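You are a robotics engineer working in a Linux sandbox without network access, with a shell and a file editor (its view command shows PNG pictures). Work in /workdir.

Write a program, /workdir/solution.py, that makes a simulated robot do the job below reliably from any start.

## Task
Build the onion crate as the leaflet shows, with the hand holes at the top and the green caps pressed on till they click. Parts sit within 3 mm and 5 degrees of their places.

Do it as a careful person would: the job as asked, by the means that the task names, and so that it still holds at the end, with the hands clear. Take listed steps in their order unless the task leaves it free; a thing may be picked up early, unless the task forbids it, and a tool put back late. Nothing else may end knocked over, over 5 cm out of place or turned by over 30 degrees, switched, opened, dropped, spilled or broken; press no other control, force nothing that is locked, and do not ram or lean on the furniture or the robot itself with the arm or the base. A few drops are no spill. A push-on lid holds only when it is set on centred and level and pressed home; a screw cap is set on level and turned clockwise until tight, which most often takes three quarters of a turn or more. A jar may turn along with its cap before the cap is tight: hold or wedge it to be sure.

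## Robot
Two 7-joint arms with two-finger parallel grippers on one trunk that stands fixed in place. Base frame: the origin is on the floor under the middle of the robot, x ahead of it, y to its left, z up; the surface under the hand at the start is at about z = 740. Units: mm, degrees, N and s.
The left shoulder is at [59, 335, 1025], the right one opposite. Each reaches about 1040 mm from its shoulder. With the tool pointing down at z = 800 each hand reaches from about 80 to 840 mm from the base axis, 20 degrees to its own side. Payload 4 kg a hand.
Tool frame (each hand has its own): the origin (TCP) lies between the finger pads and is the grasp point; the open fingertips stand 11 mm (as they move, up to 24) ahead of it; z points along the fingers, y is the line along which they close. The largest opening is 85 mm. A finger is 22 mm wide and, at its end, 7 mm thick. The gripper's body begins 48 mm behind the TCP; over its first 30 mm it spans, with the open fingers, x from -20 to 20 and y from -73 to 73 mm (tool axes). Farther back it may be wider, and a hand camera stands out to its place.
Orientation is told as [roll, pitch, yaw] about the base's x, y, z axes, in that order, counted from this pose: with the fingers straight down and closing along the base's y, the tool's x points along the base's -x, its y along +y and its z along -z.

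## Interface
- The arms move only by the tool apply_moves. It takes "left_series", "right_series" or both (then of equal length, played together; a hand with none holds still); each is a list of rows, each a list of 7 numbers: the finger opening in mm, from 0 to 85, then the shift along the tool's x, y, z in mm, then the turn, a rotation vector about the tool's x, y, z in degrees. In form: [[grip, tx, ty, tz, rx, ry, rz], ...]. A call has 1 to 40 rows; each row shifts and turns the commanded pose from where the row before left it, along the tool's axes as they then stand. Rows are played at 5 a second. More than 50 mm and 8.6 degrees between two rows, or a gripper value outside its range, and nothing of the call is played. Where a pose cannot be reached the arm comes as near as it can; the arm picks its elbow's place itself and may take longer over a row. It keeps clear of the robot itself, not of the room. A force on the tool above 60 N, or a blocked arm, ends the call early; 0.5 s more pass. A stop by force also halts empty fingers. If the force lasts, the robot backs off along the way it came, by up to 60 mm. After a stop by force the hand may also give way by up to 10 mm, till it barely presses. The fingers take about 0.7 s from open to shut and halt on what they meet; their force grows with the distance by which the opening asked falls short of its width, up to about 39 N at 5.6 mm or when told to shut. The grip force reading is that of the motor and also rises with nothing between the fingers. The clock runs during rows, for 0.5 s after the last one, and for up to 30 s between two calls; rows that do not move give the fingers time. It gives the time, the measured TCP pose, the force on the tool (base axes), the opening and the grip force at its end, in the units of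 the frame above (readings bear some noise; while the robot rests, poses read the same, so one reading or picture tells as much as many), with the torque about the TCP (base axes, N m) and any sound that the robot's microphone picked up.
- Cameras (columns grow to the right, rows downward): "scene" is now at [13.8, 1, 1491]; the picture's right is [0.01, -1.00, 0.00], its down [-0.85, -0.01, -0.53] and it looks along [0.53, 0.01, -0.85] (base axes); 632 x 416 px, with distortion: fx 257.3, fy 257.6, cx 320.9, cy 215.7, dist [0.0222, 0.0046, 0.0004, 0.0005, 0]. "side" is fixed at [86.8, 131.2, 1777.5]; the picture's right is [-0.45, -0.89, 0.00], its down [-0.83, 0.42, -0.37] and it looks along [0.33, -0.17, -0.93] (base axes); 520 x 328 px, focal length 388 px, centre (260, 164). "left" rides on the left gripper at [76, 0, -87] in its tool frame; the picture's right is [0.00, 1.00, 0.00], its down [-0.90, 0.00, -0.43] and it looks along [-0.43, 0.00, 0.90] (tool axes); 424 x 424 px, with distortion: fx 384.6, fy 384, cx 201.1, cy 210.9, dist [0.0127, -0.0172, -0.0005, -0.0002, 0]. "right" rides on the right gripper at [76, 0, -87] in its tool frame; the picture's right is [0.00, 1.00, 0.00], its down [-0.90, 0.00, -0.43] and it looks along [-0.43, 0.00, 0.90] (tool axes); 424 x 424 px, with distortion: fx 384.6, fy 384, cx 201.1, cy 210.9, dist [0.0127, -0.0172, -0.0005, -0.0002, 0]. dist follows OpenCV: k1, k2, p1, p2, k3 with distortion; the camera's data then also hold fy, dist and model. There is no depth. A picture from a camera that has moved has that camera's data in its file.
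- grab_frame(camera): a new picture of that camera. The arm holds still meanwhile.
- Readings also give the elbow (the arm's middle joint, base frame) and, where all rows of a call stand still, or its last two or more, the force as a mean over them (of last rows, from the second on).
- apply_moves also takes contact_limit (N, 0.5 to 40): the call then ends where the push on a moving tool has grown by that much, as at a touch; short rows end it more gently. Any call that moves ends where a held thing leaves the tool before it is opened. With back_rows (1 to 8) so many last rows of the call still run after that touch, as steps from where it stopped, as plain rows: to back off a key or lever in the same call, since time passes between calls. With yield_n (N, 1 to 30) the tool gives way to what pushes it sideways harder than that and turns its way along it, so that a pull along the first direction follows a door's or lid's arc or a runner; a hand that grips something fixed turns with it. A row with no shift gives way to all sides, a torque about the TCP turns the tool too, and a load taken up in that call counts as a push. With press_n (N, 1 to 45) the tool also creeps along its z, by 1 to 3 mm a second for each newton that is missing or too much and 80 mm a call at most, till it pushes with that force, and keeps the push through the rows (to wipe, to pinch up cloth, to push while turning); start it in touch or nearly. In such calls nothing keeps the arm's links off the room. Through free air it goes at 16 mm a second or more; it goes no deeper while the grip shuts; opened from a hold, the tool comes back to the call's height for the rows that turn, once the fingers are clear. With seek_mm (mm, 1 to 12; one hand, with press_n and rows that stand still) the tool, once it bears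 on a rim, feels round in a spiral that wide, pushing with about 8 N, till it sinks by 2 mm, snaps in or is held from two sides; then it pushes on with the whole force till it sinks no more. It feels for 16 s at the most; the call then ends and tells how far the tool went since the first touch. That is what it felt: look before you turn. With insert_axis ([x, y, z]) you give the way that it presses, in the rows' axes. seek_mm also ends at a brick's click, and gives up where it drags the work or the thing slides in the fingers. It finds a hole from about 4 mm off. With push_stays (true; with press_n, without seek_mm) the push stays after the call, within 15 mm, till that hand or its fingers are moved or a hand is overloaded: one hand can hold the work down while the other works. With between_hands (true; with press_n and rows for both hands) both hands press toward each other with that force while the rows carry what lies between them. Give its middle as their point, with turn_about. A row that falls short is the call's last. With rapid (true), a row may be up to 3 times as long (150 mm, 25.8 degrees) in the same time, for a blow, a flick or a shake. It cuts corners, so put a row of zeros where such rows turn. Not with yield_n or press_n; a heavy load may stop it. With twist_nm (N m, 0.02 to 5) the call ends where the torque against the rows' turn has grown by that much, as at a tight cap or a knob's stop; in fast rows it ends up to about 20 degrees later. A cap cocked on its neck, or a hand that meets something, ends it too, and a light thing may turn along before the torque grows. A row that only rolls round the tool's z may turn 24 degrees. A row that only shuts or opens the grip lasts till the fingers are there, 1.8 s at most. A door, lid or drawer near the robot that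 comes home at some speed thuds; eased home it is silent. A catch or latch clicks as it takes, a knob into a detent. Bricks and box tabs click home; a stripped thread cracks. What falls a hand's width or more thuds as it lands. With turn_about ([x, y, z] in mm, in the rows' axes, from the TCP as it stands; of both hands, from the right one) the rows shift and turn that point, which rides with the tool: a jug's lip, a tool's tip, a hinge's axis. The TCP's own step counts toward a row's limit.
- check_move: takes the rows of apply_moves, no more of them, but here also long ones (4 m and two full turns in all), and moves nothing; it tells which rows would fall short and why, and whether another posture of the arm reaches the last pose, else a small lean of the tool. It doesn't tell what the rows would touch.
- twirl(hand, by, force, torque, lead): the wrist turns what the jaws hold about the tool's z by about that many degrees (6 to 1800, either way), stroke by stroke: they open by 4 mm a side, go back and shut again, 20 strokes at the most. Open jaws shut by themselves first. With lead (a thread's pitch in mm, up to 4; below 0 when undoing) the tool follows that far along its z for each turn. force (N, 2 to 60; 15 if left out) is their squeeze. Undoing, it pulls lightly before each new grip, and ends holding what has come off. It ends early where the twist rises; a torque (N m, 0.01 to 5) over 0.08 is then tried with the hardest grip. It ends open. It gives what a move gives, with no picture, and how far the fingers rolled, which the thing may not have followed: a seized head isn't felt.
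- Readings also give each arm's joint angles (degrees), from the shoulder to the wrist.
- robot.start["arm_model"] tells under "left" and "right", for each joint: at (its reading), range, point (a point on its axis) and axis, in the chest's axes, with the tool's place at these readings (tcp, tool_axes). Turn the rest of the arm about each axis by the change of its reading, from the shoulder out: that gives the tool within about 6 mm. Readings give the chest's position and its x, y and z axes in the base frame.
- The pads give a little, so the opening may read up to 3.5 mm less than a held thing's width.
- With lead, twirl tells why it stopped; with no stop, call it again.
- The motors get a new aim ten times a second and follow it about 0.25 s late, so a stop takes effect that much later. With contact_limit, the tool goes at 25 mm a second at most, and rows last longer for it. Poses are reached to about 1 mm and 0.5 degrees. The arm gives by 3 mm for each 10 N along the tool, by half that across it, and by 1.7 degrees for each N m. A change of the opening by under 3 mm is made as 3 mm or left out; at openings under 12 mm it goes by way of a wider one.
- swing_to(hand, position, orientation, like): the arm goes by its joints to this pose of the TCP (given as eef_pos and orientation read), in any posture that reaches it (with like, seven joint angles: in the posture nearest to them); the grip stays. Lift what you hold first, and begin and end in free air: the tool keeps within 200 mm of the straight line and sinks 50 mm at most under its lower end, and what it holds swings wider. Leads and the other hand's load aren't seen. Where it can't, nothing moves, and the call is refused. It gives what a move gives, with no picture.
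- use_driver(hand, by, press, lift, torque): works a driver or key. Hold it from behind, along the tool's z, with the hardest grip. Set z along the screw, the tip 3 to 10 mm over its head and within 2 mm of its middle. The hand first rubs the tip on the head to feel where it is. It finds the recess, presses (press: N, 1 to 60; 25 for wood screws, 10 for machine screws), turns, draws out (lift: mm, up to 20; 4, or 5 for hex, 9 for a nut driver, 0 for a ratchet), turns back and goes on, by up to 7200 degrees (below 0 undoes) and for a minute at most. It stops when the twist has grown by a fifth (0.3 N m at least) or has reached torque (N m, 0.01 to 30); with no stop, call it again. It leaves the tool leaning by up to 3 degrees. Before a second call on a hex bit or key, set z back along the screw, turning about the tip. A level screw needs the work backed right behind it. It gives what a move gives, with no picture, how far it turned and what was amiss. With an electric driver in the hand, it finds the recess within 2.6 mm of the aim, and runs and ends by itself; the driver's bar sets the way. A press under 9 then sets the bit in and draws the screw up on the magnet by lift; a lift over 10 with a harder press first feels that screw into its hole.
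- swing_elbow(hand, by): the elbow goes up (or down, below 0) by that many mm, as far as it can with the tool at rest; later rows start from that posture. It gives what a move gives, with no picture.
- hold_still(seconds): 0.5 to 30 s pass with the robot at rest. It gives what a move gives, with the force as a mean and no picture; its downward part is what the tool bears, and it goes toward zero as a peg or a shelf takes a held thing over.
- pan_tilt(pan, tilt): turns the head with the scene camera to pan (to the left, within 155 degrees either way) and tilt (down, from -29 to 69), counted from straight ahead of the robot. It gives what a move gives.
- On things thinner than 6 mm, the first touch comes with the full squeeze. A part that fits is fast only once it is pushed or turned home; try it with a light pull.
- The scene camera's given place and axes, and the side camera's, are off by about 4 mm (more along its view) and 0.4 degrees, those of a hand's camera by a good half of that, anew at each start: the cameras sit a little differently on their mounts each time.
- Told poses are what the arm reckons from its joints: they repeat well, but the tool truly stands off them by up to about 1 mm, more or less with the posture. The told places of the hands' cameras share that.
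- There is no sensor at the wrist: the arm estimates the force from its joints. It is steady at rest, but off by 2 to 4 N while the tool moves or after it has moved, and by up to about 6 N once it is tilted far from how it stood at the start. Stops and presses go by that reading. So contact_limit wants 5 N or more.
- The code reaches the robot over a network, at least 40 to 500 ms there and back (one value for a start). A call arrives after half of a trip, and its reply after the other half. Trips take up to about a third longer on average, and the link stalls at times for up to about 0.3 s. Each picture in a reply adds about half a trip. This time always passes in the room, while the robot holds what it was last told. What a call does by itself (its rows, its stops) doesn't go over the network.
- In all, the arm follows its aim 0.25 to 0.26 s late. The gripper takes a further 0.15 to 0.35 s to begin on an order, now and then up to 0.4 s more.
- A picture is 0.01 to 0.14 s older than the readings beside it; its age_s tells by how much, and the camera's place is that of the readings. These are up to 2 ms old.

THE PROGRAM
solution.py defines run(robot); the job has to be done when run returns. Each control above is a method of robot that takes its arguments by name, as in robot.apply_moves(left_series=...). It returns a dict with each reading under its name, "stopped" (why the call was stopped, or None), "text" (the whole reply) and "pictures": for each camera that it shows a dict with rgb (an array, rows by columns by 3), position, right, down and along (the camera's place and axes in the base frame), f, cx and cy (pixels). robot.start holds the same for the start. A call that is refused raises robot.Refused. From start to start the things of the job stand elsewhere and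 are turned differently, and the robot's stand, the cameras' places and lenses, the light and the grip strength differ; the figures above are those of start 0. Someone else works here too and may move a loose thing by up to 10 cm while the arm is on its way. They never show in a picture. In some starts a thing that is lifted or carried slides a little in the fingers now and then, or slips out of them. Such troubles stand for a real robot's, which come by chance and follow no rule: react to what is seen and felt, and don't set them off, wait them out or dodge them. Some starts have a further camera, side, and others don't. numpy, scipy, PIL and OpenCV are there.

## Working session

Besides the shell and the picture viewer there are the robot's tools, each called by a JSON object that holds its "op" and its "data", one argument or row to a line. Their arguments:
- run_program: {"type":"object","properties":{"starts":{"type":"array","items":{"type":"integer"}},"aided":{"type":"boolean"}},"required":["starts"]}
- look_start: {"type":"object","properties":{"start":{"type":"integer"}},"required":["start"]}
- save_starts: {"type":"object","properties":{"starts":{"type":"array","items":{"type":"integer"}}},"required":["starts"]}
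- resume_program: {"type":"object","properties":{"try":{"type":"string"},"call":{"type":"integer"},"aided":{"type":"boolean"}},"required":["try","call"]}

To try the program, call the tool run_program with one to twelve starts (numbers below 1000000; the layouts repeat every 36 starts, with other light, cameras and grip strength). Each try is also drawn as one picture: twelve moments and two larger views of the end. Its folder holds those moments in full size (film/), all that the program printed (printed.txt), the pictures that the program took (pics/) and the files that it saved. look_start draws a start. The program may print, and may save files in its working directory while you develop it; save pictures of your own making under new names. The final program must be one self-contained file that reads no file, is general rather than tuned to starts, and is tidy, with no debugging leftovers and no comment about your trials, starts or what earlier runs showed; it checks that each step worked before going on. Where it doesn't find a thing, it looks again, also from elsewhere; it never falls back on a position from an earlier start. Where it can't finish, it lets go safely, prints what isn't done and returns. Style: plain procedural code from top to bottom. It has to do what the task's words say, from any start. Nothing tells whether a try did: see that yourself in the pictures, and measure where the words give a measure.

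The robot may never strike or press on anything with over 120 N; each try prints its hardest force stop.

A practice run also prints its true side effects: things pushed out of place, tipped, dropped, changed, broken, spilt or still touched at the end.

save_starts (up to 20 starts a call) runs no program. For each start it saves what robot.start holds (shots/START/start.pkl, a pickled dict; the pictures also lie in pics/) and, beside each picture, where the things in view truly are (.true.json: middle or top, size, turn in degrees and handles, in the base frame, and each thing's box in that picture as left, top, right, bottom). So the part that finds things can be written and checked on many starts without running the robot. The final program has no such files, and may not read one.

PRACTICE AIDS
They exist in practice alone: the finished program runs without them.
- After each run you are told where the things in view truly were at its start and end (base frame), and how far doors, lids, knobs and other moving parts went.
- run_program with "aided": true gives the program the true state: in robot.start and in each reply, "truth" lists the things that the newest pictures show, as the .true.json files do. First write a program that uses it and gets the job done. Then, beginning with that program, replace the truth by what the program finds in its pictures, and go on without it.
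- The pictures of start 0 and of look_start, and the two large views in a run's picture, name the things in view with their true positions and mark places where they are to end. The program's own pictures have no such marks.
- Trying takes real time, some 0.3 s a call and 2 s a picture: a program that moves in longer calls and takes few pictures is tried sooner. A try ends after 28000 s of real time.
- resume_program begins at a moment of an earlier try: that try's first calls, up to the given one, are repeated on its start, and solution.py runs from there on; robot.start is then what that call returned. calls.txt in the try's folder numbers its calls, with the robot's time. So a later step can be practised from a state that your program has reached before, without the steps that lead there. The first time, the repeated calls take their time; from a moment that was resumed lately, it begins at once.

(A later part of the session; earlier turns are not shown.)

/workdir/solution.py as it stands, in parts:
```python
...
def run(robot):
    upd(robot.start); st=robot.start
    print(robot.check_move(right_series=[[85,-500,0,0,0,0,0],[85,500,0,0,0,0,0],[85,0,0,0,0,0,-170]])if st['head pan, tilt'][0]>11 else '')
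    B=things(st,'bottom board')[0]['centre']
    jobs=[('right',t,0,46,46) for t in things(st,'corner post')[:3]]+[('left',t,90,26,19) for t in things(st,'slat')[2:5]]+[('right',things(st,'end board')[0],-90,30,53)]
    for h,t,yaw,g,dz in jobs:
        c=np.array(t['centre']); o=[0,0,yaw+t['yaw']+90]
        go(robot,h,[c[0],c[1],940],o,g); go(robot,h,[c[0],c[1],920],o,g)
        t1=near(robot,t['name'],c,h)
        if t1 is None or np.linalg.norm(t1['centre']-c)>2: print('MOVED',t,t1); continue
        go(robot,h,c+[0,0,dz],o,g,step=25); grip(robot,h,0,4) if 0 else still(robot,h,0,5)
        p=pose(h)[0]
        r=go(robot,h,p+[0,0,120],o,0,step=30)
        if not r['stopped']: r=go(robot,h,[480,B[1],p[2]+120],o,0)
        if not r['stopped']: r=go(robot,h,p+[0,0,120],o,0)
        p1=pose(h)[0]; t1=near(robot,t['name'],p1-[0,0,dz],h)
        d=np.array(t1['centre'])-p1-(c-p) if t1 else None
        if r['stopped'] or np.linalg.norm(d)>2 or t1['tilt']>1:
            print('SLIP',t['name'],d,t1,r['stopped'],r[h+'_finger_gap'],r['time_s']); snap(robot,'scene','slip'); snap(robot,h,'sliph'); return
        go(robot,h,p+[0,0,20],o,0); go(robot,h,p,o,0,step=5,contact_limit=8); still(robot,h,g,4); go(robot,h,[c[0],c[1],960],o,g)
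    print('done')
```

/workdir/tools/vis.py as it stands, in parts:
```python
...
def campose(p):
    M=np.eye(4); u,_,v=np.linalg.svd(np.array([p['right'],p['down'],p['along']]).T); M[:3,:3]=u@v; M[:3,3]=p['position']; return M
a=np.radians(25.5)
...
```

```bash
cd /workdir
mkdir -p src; cat > src/a_geo.py <<'E'
"""Build the onion crate: posts, end boards, slats, top rails and caps, in the leaflet's order.

Every part is located by fitting its known edges to the camera pictures. One hand carries a part
while the other watches it, so that the part's seat in the fingers is measured just before it is
put in. Poses are 4 x 4 matrices in the base frame; units are mm, degrees and N.
"""
import itertools

import cv2
import numpy as np
from numpy.linalg import inv, norm
from scipy.spatial import cKDTree
from scipy.spatial.transform import Rotation

# ---------------------------------------------------------------- poses

UP = np.array([0.0, 0.0, 1.0])
FINGERS_DOWN = np.diag([-1.0, 1.0, -1.0])


def frame(position=(0, 0, 0), turn=(0, 0, 0)):
    """A pose from a position and a rotation vector."""
    pose = np.eye(4)
    pose[:3, :3] = Rotation.from_rotvec(np.array(turn, float), degrees=True).as_matrix()
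    pose[:3, 3] = position
    return pose


def level(x, y, z, yaw=0.0):
    return frame((x, y, z), (0, 0, yaw))


def from_axes(position, axes):
    pose = np.eye(4)
    u, _, v = np.linalg.svd(np.array(axes, float).T)
    pose[:3, :3] = u @ v
    pose[:3, 3] = position
    return pose


def step_of(pose):
    """The shift and the rotation vector of a pose, as six numbers."""
    return np.r_[pose[:3, 3], Rotation.from_matrix(pose[:3, :3]).as_rotvec(degrees=True)]


def stepped(pose, step):
    return pose @ frame(step[:3], step[3:])


def shifted(pose, by):
    return frame(by) @ pose


def apply(pose, points):
    return np.asarray(points, float) @ pose[:3, :3].T + pose[:3, 3]


def yaw_of(pose):
    return np.degrees(np.arctan2(pose[1, 0], pose[0, 0]))


def angle_between(a, b):
    return np.degrees(np.arccos(np.clip(np.dot(a, b) / norm(a) / norm(b), -1, 1)))


def wrap(angle):
    return (angle + 180) % 360 - 180


def unit(v):
    return v / np.maximum(norm(v, axis=-1, keepdims=True), 1e-9)


# ---------------------------------------------------------------- the parts and the hands

TABLE = 740.0
MAT = TABLE + 8
POST_HEIGHT = 104.0
PIN_HEIGHT = 22.0
BEVEL = 0.15
CORNERS = [(105, 65), (-105, 65), (-105, -65), (105, -65)]
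CAP_PROFILE = [(8.3, 0.0), (11.2, 5.5), (12.0, 11.5), (10.8, 17.5), (6.3, 23.0)]


def loop(points):
    return list(zip(points, points[1:] + points[:1]))


def rectangle(x, y, half_x, half_y, z):
    return loop([(x + a * half_x, y + b * half_y, z) for a, b in ((-1, -1), (1, -1), (1, 1), (-1, 1))])


def circle(x, y, radius, z):
    return loop([(x + radius * np.cos(a), y + radius * np.sin(a), z) for a in np.arange(16) * np.pi / 8])


def prism(outline, axis, low, high, ridges):
    """The edges of an outline drawn out along an axis; ridges are its sharp corners."""
    near = [np.insert(np.array(p, float), axis, low + BEVEL) for p in outline]
    far = [np.insert(np.array(p, float), axis, high - BEVEL) for p in outline]
    return loop(near) + loop(far) + [(near[i], far[i]) for i in ridges]


def block(x0, x1, y0, y1, z0, z1):
    outline = [(x0 + BEVEL, y0 + BEVEL), (x1 - BEVEL, y0 + BEVEL), (x1 - BEVEL, y1 - BEVEL), (x0 + BEVEL, y1 - BEVEL)]
    return prism(outline, 2, z0, z1, range(4))


def along_edges(edges, spacing, trim):
    """Points along edges, with each one's direction and the number of its edge."""
    points, directions, numbers = [], [], []
    for number, (a, b) in enumerate(np.array(edges, float)):
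        length = norm(b - a)
        margin = min(trim, length / 2)
        steps = np.linspace(margin, length - margin, int((length - 2 * margin) / spacing) + 1)
        points.append(a + np.outer(steps, (b - a) / length))
        directions.append(np.tile((b - a) / length, (len(steps), 1)))
        numbers.append(np.full(len(steps), number))
    return np.vstack(points), np.vstack(directions), np.concatenate(numbers)


def shape(edges, boxes, bounds=None):
    """What is known of a kind of part: edges to look for, and boxes that hide or obstruct."""
    boxes = np.array(boxes, float)
    bounds = boxes if bounds is None else np.array(bounds, float)
    wire = along_edges(sum((block(*box) for box in bounds), []), 4.0, 0.0)[0]
    return {"edges": along_edges(edges, 2.0, 1.3), "boxes": boxes, "bounds": bounds, "wire": wire,
            "middle": (wire.min(0) + wire.max(0)) / 2}


def board_shape():
    box = (-122, 122, -82, 82, -18, 0)
    sockets = sum((rectangle(x, y, 7.2, 7.2, 0) for x, y in CORNERS), [])
    return shape(block(*box) + sockets, [box])


def post_shape():
    """The origin is at the shoulder above the tenon; the grooves face +x and +y."""
    h, w, g = POST_HEIGHT, 12 - BEVEL, 3.85
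    outline = [(-w, -w), (w, -w), (w, -g), (6, -g), (6, g), (w, g), (w, w), (g, w), (g, 6), (-g, 6), (-g, w), (-w, w)]
    tenon = (-7, 7, -7, 7, -14, 1)
    edges = prism(outline, 2, 0, h, (0, 1, 2, 5, 6, 7, 10, 11)) + block(*tenon)
    boxes = [(-12, 6, -12, 6, 0, h), (-12, 12, -12, -g, 0, h), (-12, -g, -12, 12, 0, h), (g, 12, g, 12, 0, h),
             tenon, (-3.6, 3.6, -3.6, 3.6, h - 1, h + PIN_HEIGHT)]
    return shape(edges, boxes, [(-12, 12, -12, 12, 0, h), tenon, (-4, 4, -4, 4, h, h + PIN_HEIGHT)])


def end_shape():
    x, top = 58.5 - BEVEL, 102 - BEVEL
    edges = prism([(-x, BEVEL), (x, BEVEL), (x, top), (-x, top)], 1, -3.5, 3.5, range(4))
    edges += [((-22, y, z), (22, y, z)) for y in (-3.35, 3.35) for z in (68, 88)]
    boxes = [(-58.5, 58.5, -3.5, 3.5, 0, 68), (-58.5, 58.5, -3.5, 3.5, 88, 102),
             (-58.5, -29, -3.5, 3.5, 0, 102), (29, 58.5, -3.5, 3.5, 0, 102)]
    return shape(edges, boxes, [(-58.5, 58.5, -3.5, 3.5, 0, 102)])


def slat_shape():
    quarter = [(98.35, 15.0), (96.5, 16.85), (76.5, 16.85), (68.5, 13.35)]
    half = quarter + [(-x, z) for x, z in quarter[::-1]]
    outline = [(x, 17 + z) for x, z in half] + [(-x, 17 - z) for x, z in half]
    boxes = [(-98.5, 98.5, -3.5, 3.5, 3.5, 30.5), (-98, -75, -3.5, 3.5, 0, 34), (75, 98, -3.5, 3.5, 0, 34)]
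    return shape(prism(outline, 1, -3.5, 3.5, (0, 7, 8, 15)), boxes, [(-98.5, 98.5, -3.5, 3.5, 0, 34)])


def rail_shape():
    box = (-120, 120, -13, 13, 0, 10)
    holes = sum((circle(x, 0, 4.35, z) for x in (-105, 105) for z in (0, 10)), [])
    return shape(block(*box) + holes, [box])


def cap_shape():
    return shape(circle(0, 0, 4.3, 0), [(-9, 9, -9, 9, 0, 23)], [(-11, 11, -11, 11, 0, 23)])


def fixture(*boxes):
    return shape(block(*boxes[0]), boxes)


SHAPES = {
    "board": board_shape(), "post": post_shape(), "end board": end_shape(), "slat": slat_shape(),
    "rail": rail_shape(), "cap": cap_shape(),
    "left mat": fixture((-40, 290, -140, 140, -8, 0),
                        *[(38 * i - 8, 38 * i + 8, y - 8, y + 8, 0, 12) for i in range(6) for y in (-85, 85)],
                        (205, 290, -72, -60, 0, 8), (205, 290, 60, 72, 0, 8)),
    "right mat": fixture((-150, 185, -140, 140, -8, 0), (-20, 20, -116, 116, 0, 16),
                         (72, 88, -50, 50, 0, 10), (137, 153, -50, 50, 0, 10)),
}

# Where the parts lie ready, in the frame of their mat.
LAID_OUT = {
    "left mat": [("slat", level(38 * i, 0, 0, 90)) for i in range(6)]
    + [("rail", level(x, 0, 8, 90)) for x in (222, 270)],
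    "right mat": [("post", level(0, y, 16, -90)) for y in (96, 32, -32, -96)]
    + [("end board", level(x, 0, 0, 90)) for x in (80, 145)],
}

CAMERA_ON_TOOL = from_axes((75.7, 0, -86.55), [(0, 1, 0), (-0.9026, 0, -0.4305), (-0.4305, 0, 0.9026)])


def fingertip(gap):
    """How far the fingertips stand ahead of the TCP."""
    return 24 - 13 * (gap / 85) ** 2


def hand_boxes(gap):
    """The gripper as boxes in the tool frame: first the fingers, then its body, camera and wrist."""
    tip, y = fingertip(gap), gap / 2
    finger = [(-11, 11, y, y + 7, tip - 38, tip), (-11, 11, y, y + 14, tip - 38, tip - 4),
              (-14, 14, y + 10, y + 21, tip - 40, tip - 26), (-19, 19, y, y + 31, -48, tip - 37),
              (-19, 19, y, min(73, y + 43), -48, tip - 55)]
    mirrored = [(x0, x1, -y1, -y0, z0, z1) for x0, x1, y0, y1, z0, z1 in finger]
    body = [(-20, 20, -73, 73, -95, -48), (-40, 40, -45, 45, -150, -78), (-57, -28, -25, 25, -128, -79),
            (40, 104, -22, 22, -125, -79), (-48, 75, -48, 48, -230, -145), (-50, 50, -50, 50, -360, -230)]
    return np.array(finger + mirrored + body, float)


def new_part(kind, pose):
    return {"kind": kind, "pose": pose}


def middle_of(part):
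    return apply(part["pose"], SHAPES[part["kind"]]["middle"])


E
cat > src/b_vis.py <<'E'
# ---------------------------------------------------------------- pictures

def make_view(camera, picture, correction, parts, hands):
    """A picture with its camera's pose; hands are the grippers in it, as (pose, boxes)."""
    told = from_axes(picture["position"], [picture["right"], picture["down"], picture["along"]])
    image = cv2.GaussianBlur(picture["rgb"].astype(np.float32) / 255, (0, 0), 0.7)
    noise = float(np.median(norm(image[:, 2:] - image[:, :-2], axis=2)))
    return {"camera": camera, "told": told, "pose": told @ correction, "image": image, "noise": noise,
            "focal": np.array([picture["f"], picture.get("fy", picture["f"])]),
            "centre": np.array([picture["cx"], picture["cy"]]),
            "dist": np.array(picture.get("dist", np.zeros(5)), float), "parts": parts, "hands": hands}


def project(view, points):
    """The pixels of points in the base frame."""
    local = (points - view["pose"][:3, 3]) @ view["pose"][:3, :3]
    flat = local[..., :2] / np.maximum(local[..., 2:], 1e-3)
    x, y = flat[..., 0], flat[..., 1]
    k1, k2, p1, p2, k3 = view["dist"]
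    r = np.minimum(x * x + y * y, 2.5)
    gain = 1 + r * (k1 + r * (k2 + r * k3))
    bent = np.stack([x * gain + 2 * p1 * x * y + p2 * (r + 2 * x * x),
                     y * gain + p1 * (r + 2 * y * y) + 2 * p2 * x * y], -1)
    return bent * view["focal"] + view["centre"]


def ray_of(view, pixel):
    (fx, fy), (cx, cy) = view["focal"], view["centre"]
    matrix = np.array([[fx, 0, cx], [0, fy, cy], [0, 0, 1]])
    flat = cv2.undistortPoints(np.array(pixel, float).reshape(-1, 1, 2), matrix, view["dist"])[:, 0]
    rays = unit(np.c_[flat, np.ones(len(flat))] @ view["pose"][:3, :3].T)
    return rays.reshape(np.shape(pixel)[:-1] + (3,))


def at_height(view, pixel, z):
    """Where the rays through pixels meet a level plane."""
    ray = ray_of(view, pixel)
    return view["pose"][:3, 3] + ray * (z - view["pose"][2, 3]) / np.minimum(ray[..., 2:], -1e-3)


def in_picture(view, pixels, margin=5):
    height, width = view["image"].shape[:2]
    return ((pixels >= margin) & (pixels <= np.array([width, height]) - 1 - margin)).all(-1)


def lookup(image, pixels):
    """Interpolated image values at an array of pixels."""
    flat = np.clip(pixels, -9, 9999).reshape(-1, 2).astype(np.float32)
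    padded = np.resize(flat, (len(flat) // 1000 + 1, 1000, 2))
    values = cv2.remap(image, padded, None, cv2.INTER_LINEAR, borderMode=cv2.BORDER_REPLICATE)
    return values.reshape((-1,) + image.shape[2:])[:len(flat)].reshape(pixels.shape[:-1] + image.shape[2:])


def unhidden(view, points):
    """Which points the camera sees past the known parts and the grippers."""
    eye = view["pose"][:3, 3]
    solids = [(p["pose"], SHAPES[p["kind"]]["boxes"], -0.45) for p in view["parts"]]
    solids += [(pose, boxes, 1.2) for pose, boxes in view["hands"]]
    seen = np.ones(len(points), bool)
    for pose, boxes, margin in solids:
        back = inv(pose)
        start = apply(back, eye)
        way = apply(back, points[seen]) - start
        way[np.abs(way) < 1e-6] = 1e-6
        a = (boxes[:, None, 0::2] - margin - start) / way
        b = (boxes[:, None, 1::2] + margin - start) / way
        enter, leave = np.minimum(a, b).max(2), np.maximum(a, b).min(2)
        seen[seen] = ~((enter < leave) & (enter > 0) & (enter < 1)).any(0)
    return seen


def cap_outline(eye):
    """The outline of a cap as it is seen from a point in its own frame."""
    angles = np.arange(48) * np.pi / 24
    rings = np.array([(r * np.cos(a), r * np.sin(a), z) for r, z in CAP_PROFILE for a in angles])
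    sight = unit(np.array([0, 0, 11.5]) - eye)
    across = np.linalg.svd(sight[None])[2][1:]
    flat = (rings - eye) @ across.T / ((rings - eye) @ sight)[:, None]
    rim = rings[cv2.convexHull(flat.astype(np.float32), returnPoints=False)[:, 0]]
    points, directions, _ = along_edges(loop(list(rim)), 1.5, 0.75)
    return points, directions


def edge_points(view, part):
    """A part's edge points in its own frame, with the outlines of its round pieces."""
    points, directions, numbers = SHAPES[part["kind"]]["edges"]
    eye = apply(inv(part["pose"]), view["pose"][:3, 3])
    if part["kind"] == "post":
        side = unit(np.cross(eye, UP)) * 4.0
        pin = [(s * side + UP * (POST_HEIGHT + 1), s * side + UP * (POST_HEIGHT + PIN_HEIGHT - 3)) for s in (-1, 1)]
        more, ways, extra = along_edges(pin, 1.5, 0.5)
        return np.vstack([points, more]), np.vstack([directions, ways]), np.r_[numbers, 500 + extra]
    if part["kind"] == "cap":
        more, ways = cap_outline(eye)
        return np.vstack([points, more]), np.vstack([directions, ways]), np.r_[numbers, np.full(len(more), 500)]
    return points, directions, numbers


def visible_edges(view, parts):
    """For each part, its edge points that can be seen, and told apart from other edges."""
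    found = []
    for index, part in enumerate(parts):
        local, directions, numbers = edge_points(view, part)
        points = apply(part["pose"], local)
        ahead = (points - view["pose"][:3, 3]) @ view["pose"][:3, 2] > 20
        keep = ahead & in_picture(view, project(view, points))
        keep[keep] = unhidden(view, points[keep])
        found.append((np.full(keep.sum(), index), numbers[keep], local[keep], points[keep],
                      directions[keep] @ part["pose"][:3, :3].T))
    owner, number, local, points, directions = (np.concatenate(column) for column in zip(*found))
    pixels = project(view, points)
    tangent = project(view, points + 0.1 * directions) - pixels
    scale = norm(tangent, axis=1) * 10
    tangent = unit(tangent)
    normal = np.stack([-tangent[:, 1], tangent[:, 0]], 1)
    keep = scale > 0.08
    if len(pixels):
        i, j = cKDTree(pixels).query_pairs(4.5, output_type="ndarray").T
        apart = np.abs(((pixels[i] - pixels[j]) * normal[i]).sum(1))
        rivals = ((owner[i] != owner[j]) | (number[i] != number[j])) & (apart > 0.9) & (apart < 3.0)
        rivals &= np.abs((tangent[i] * tangent[j]).sum(1)) > 0.96
        keep[i[rivals]] = keep[j[rivals]] = False
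    return {"owner": owner[keep], "local": local[keep], "points": points[keep], "pixels": pixels[keep],
            "tangent": tangent[keep], "normal": normal[keep], "weight": np.minimum(scale[keep] / 1.5, 1)}


def match_edges(view, edges, reach):
    """How far across each edge point the picture shows an edge, and how sure that is."""
    across = np.arange(-reach - 1.25, reach + 1.3, 0.25)
    along = np.arange(-2.0, 2.1)
    pixels = (edges["pixels"][:, None, None] + across[:, None, None] * edges["normal"][:, None, None]
              + along[:, None] * edges["tangent"][:, None, None])
    profile = lookup(view["image"], pixels).mean(2)
    slope = norm(profile[:, 8:] - profile[:, :-8], axis=2)
    across = across[5:-5]
    left, middle, right = slope[:, :-2], slope[:, 1:-1], slope[:, 2:]
    merit = middle * ((middle >= left) & (middle > right)) * np.exp(-(across / reach) ** 2)
    pick = (np.arange(len(merit)), merit.argmax(1))
    bend = np.minimum(left[pick] - 2 * middle[pick] + right[pick], -1e-9)
    offset = across[pick[1]] + 0.125 * np.clip((left[pick] - right[pick]) / bend, -1, 1)
    floor = 0.012 + 1.2 * view["noise"]
    sure = np.clip((middle[pick] - floor) / (2 * floor), 0, 1) * (merit[pick] > 0)
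    return offset, sure


def pixel_motion(view, points, about):
    """How the pixels of points move with the six numbers of a step of the frame that carries them."""
    axes = about[:3, :3].T
    arms = points - about[:3, 3]
    motion = [np.broadcast_to(axis, points.shape) for axis in axes]
    motion += [np.radians(np.cross(axis, arms)) for axis in axes]
    here = project(view, points)
    return np.stack([(project(view, points + 0.01 * m) - here) * 100 for m in motion], 2)


def body(members, about, spread):
    """Parts, or views, that a fit may move as one; spread tells how far each of six ways."""
    return {"members": members, "about": about, "spread": np.array(spread, float) + 1e-4,
            "step": np.zeros(6), "start": [m["pose"] for m in members]}


def move_body(b, step):
    b["step"] = step
    change = frame(step[:3], step[3:])
    for member, start in zip(b["members"], b["start"]):
        member["pose"] = start @ change if b["about"] is None else b["about"] @ change @ inv(b["about"]) @ start


def fit(views, bodies, fixed=(), reaches=(5, 3.5, 2.5, 2.5)):
    """Move the bodies till the edges of their parts lie on those in the pictures.

    A body of views (about is None) corrects their cameras. Each body gets its remaining
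    uncertainty as "doubt", and each part the share of its edges that was found as "found".
    """
    parts = [m for b in bodies if b["about"] is not None for m in b["members"]] + list(fixed)
    spread = np.concatenate([b["spread"] for b in bodies])
    for reach in reaches:
        rows, offsets, weights, shares, owners = [], [], [], [], []
        for view in views:
            edges = visible_edges(view, parts)
            offset, sure = match_edges(view, edges, reach)
            row = np.zeros((len(offset), 6 * len(bodies)))
            for k, b in enumerate(bodies):
                if b["about"] is None:
                    moved = -np.full(len(offset), float(any(m is view for m in b["members"])))
                    about = view["pose"]
                else:
                    moved = np.array([any(m is p for m in b["members"]) for p in parts], float)[edges["owner"]]
                    about = stepped(b["about"], b["step"])
                motion = pixel_motion(view, edges["points"], about)
                row[:, 6 * k:6 * k + 6] = np.einsum("ni,nij->nj", edges["normal"], motion) * moved[:, None]
            rows.append(row), offsets.append(offset), weights.append(sure * edges["weight"])
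            shares.append(edges["weight"]), owners.append(edges["owner"])
        row, offset, weight, share, owner = (np.concatenate(c) for c in (rows, offsets, weights, shares, owners))
        so_far = np.concatenate([b["step"] for b in bodies])
        change = np.zeros(len(spread))
        for tolerance in reach * np.array([0.6, 0.45, 0.3, 0.25, 0.25]):
            miss = offset - row @ change
            trust = weight / (1 + (miss / tolerance) ** 2) ** 2
            normal = (row.T * trust) @ row + np.diag(spread ** -2)
            change = np.linalg.solve(normal, (row.T * trust) @ offset - so_far / spread ** 2)
        for k, b in enumerate(bodies):
            move_body(b, (so_far + change)[6 * k:6 * k + 6])
    doubt = np.sqrt(np.diag(inv(normal)))
    hit = (np.abs(offset - row @ change) < 1.0) & (weight > 0.1 * share)
    for k, b in enumerate(bodies):
        b["doubt"] = doubt[6 * k:6 * k + 6]
    for k, part in enumerate(parts):
        part["shown"] = share[owner == k].sum()
        part["found"] = (share * hit)[owner == k].sum() / max(part["shown"], 10)


def edge_maps(view):
    """The strength of the picture's edges for each of eight directions, from 0 to 1."""
    if "edge maps" not in view:
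        gx = cv2.Sobel(view["image"], cv2.CV_32F, 1, 0) / 4
        gy = cv2.Sobel(view["image"], cv2.CV_32F, 0, 1) / 4
        total = np.sqrt((gx * gx + gy * gy).sum(2)) + 1e-6
        strength = np.maximum(total - 1.5 * view["noise"], 0)
        strength /= strength + 0.07
        view["edge maps"] = [strength * (norm(gx * np.cos(a) + gy * np.sin(a), axis=2) / total) ** 6
                             for a in np.arange(8, dtype=np.float32) * np.float32(np.pi / 8)]
    return view["edge maps"]


def search(views, b, spans, grain=3.0):
    """Try a grid of steps of a body, within spans each way, and move it to the best one."""
    about = stepped(b["about"], b["step"])
    seen = []
    for view in views:
        edges = visible_edges(view, b["members"])
        every = len(edges["owner"]) // 220 + 1
        edges = {key: value[::every] for key, value in edges.items()}
        if len(edges["owner"]) > 5:
            seen.append((view, edges, pixel_motion(view, edges["points"], about), every))
    if not seen:
        return 0.0
    speed = np.max([np.percentile(norm(motion, axis=1), 85, axis=0) for _, _, motion, _ in seen], axis=0)
    counts = np.ceil(np.array(spans) * speed / grain)
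    while np.prod(2 * counts + 1) > 30000:
        grain *= 1.15
        counts = np.ceil(np.array(spans) * speed / grain)
    grid = np.array(list(itertools.product(*[np.linspace(-s, s, 2 * int(n) + 1) for s, n in zip(spans, counts)])))
    turns = Rotation.from_rotvec(grid[:, 3:], degrees=True).as_matrix().astype(np.float32)
    score, total = np.zeros(len(grid)), 0.0
    for view, edges, _, every in seen:
        local = apply(inv(about), edges["points"]).astype(np.float32)
        sector = np.round(np.arctan2(edges["normal"][:, 1], edges["normal"][:, 0]) * 8 / np.pi).astype(int) % 8
        width = 2 * int(grain / 2) + 1
        for k in np.unique(sector):
            spread_out = cv2.GaussianBlur(cv2.dilate(edge_maps(view)[k], np.ones((width, width))), (0, 0), grain / 3)
            moved = np.einsum("gij,nj->gni", turns, local[sector == k]) + grid[:, None, :3]
            pixels = project(view, apply(about, moved))
            score += every * (lookup(spread_out, pixels) * in_picture(view, pixels, 1)) @ edges["weight"][sector == k]
        total += every * edges["weight"].sum()
    nearness = 1 - 0.04 * norm(grid / (np.array(spans) + 1e-6), axis=1)
    best = (score * nearness).argmax()
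    move_body(b, step_of(inv(b["about"]) @ stepped(about, grid[best])))
    return score[best] / total


E
cat > tools/off.py <<'E'
# offline helpers
import sys,glob,pickle,json,numpy as np,cv2
np.set_printoptions(precision=2,suppress=True,linewidth=170)
exec(''.join(open(f).read() for f in sorted(glob.glob('/workdir/src/[a-z]_*.py'))))
def truth(s):
    th={}
    for f in glob.glob(f'/workdir/shots/{s}/pics/*.true.json'):
        for t in json.load(open(f))['things']: th[(t['name'],tuple(t['centre']))]=t
    return list(th.values())
def true_parts(s):
    T=truth(s); g=lambda n:[t for t in T if t['name']==n]
    b=g('bottom board')[0]; board=new_part('board',level(*b['centre'][:2],758,b['yaw']))
    sl=sorted(g('slat')+g('top rail'),key=lambda t:t['centre'][0]); d=np.subtract(sl[-1]['centre'],sl[0]['centre'])
    lm=new_part('left mat',level(*sl[0]['centre'][:2],748,np.degrees(np.arctan2(d[1],d[0]))))
    po=sorted(g('corner post'),key=lambda t:t['centre'][1]); d=np.subtract(po[-1]['centre'],po[0]['centre'])
    rm=new_part('right mat',level(*np.mean([t['centre'] for t in po],0)[:2],748,np.degrees(np.arctan2(d[1],d[0]))-90))
    P=[board,lm,rm]
    for m in (lm,rm): P+=[new_part(k,m['pose']@q) for k,q in LAID_OUT[m['kind']]]
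    return P
def overlay(view,parts,sc=2,rot=None):
    im=cv2.resize((view['image'][:,:,::-1]**0.85*255).astype(np.uint8),None,fx=sc,fy=sc,interpolation=cv2.INTER_CUBIC)
    if parts:
        e=visible_edges(view,parts); off,sure=match_edges(view,e,2.5)
        for p,o,s in zip(e['pixels'],off,sure):
            c=(0,255,0) if s>0.1 and abs(o)<1 else (0,0,255)
            cv2.circle(im,tuple(np.round((p*sc+(sc-1)/2)*16).astype(int)),12,c,-1,cv2.LINE_AA,4)
    if rot is None: rot=view['camera'] in('left','right')
    return np.ascontiguousarray(im[::-1,::-1]) if rot else im
def sheet(ims,cols,f='/workdir/view/a.png'):
    H=max(i.shape[0] for i in ims);W=max(i.shape[1] for i in ims)
    ims=[cv2.copyMakeBorder(i,0,H-i.shape[0],0,W-i.shape[1],0) for i in ims]
    while len(ims)%cols: ims.append(np.zeros_like(ims[0]))
    cv2.imwrite(f,np.vstack([np.hstack(ims[i:i+cols]) for i in range(0,len(ims),cols)]))
HE0={'right':frame([-1.63,1.02,.49],[-.15,.08,.05]),'left':frame([.12,-2.19,4.88],[-.06,.06,.06])}
def oldview(f,cam,parts,gap=85):
    p=pickle.load(open(f,'rb')); v=make_view(cam,p,HE0.get(cam,np.eye(4)),parts,[])
    if cam in HE0: v['hands']=[(v['told']@inv(CAMERA_ON_TOOL),hand_boxes(gap)[:10])]
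    return v
E
cat > /tmp/t.py <<'E'
exec(open('/workdir/tools/off.py').read())
import time
P=true_parts(0); ims=[]
R=[p for p in P if p['kind'] in('post','end board')]; L=[p for p in P if p['kind'] in('slat','rail')]
vr=[oldview(f'runs/003_start0/{n}.pkl','right',P) for n in ('post1','postside','postside3','endside')]
vl=[oldview(f'runs/003_start0/{n}.pkl','left',P) for n in ('slat1','slat3')]
t=time.time()
for vs,G,m in((vr,R,P[2]),(vl,L,P[1])):
    b=body(G+[m],m['pose'],[3,3,1,0,0,2]); fit(vs,[b]); print(b['step'],b['doubt'],[round(p['found'],2) for p in G+[m]],time.time()-t)
    ims+=[overlay(v,G+[m,P[0]],1.3) for v in vs]
sheet(ims,3)
E
python3 /tmp/t.py
```

```text
[-0.    0.17  0.67  0.    0.   -0.11] [0.03 0.03 0.05 0.   0.   0.02] [np.float64(0.77), np.float64(0.8), np.float64(0.56), np.float64(0.78), np.float64(0.71), np.float64(0.7), np.float64(0.33)] 1.1331901550292969
[-0.02  0.12 -0.69 -0.    0.    0.08] [0.03 0.1  0.04 0.   0.   0.02] [np.float64(0.59), np.float64(0.96), np.float64(0.98), np.float64(0.98), np.float64(0.71), np.float64(0.85), np.float64(0.83), np.float64(0.92), np.float64(0.37)] 1.978177785873413
```

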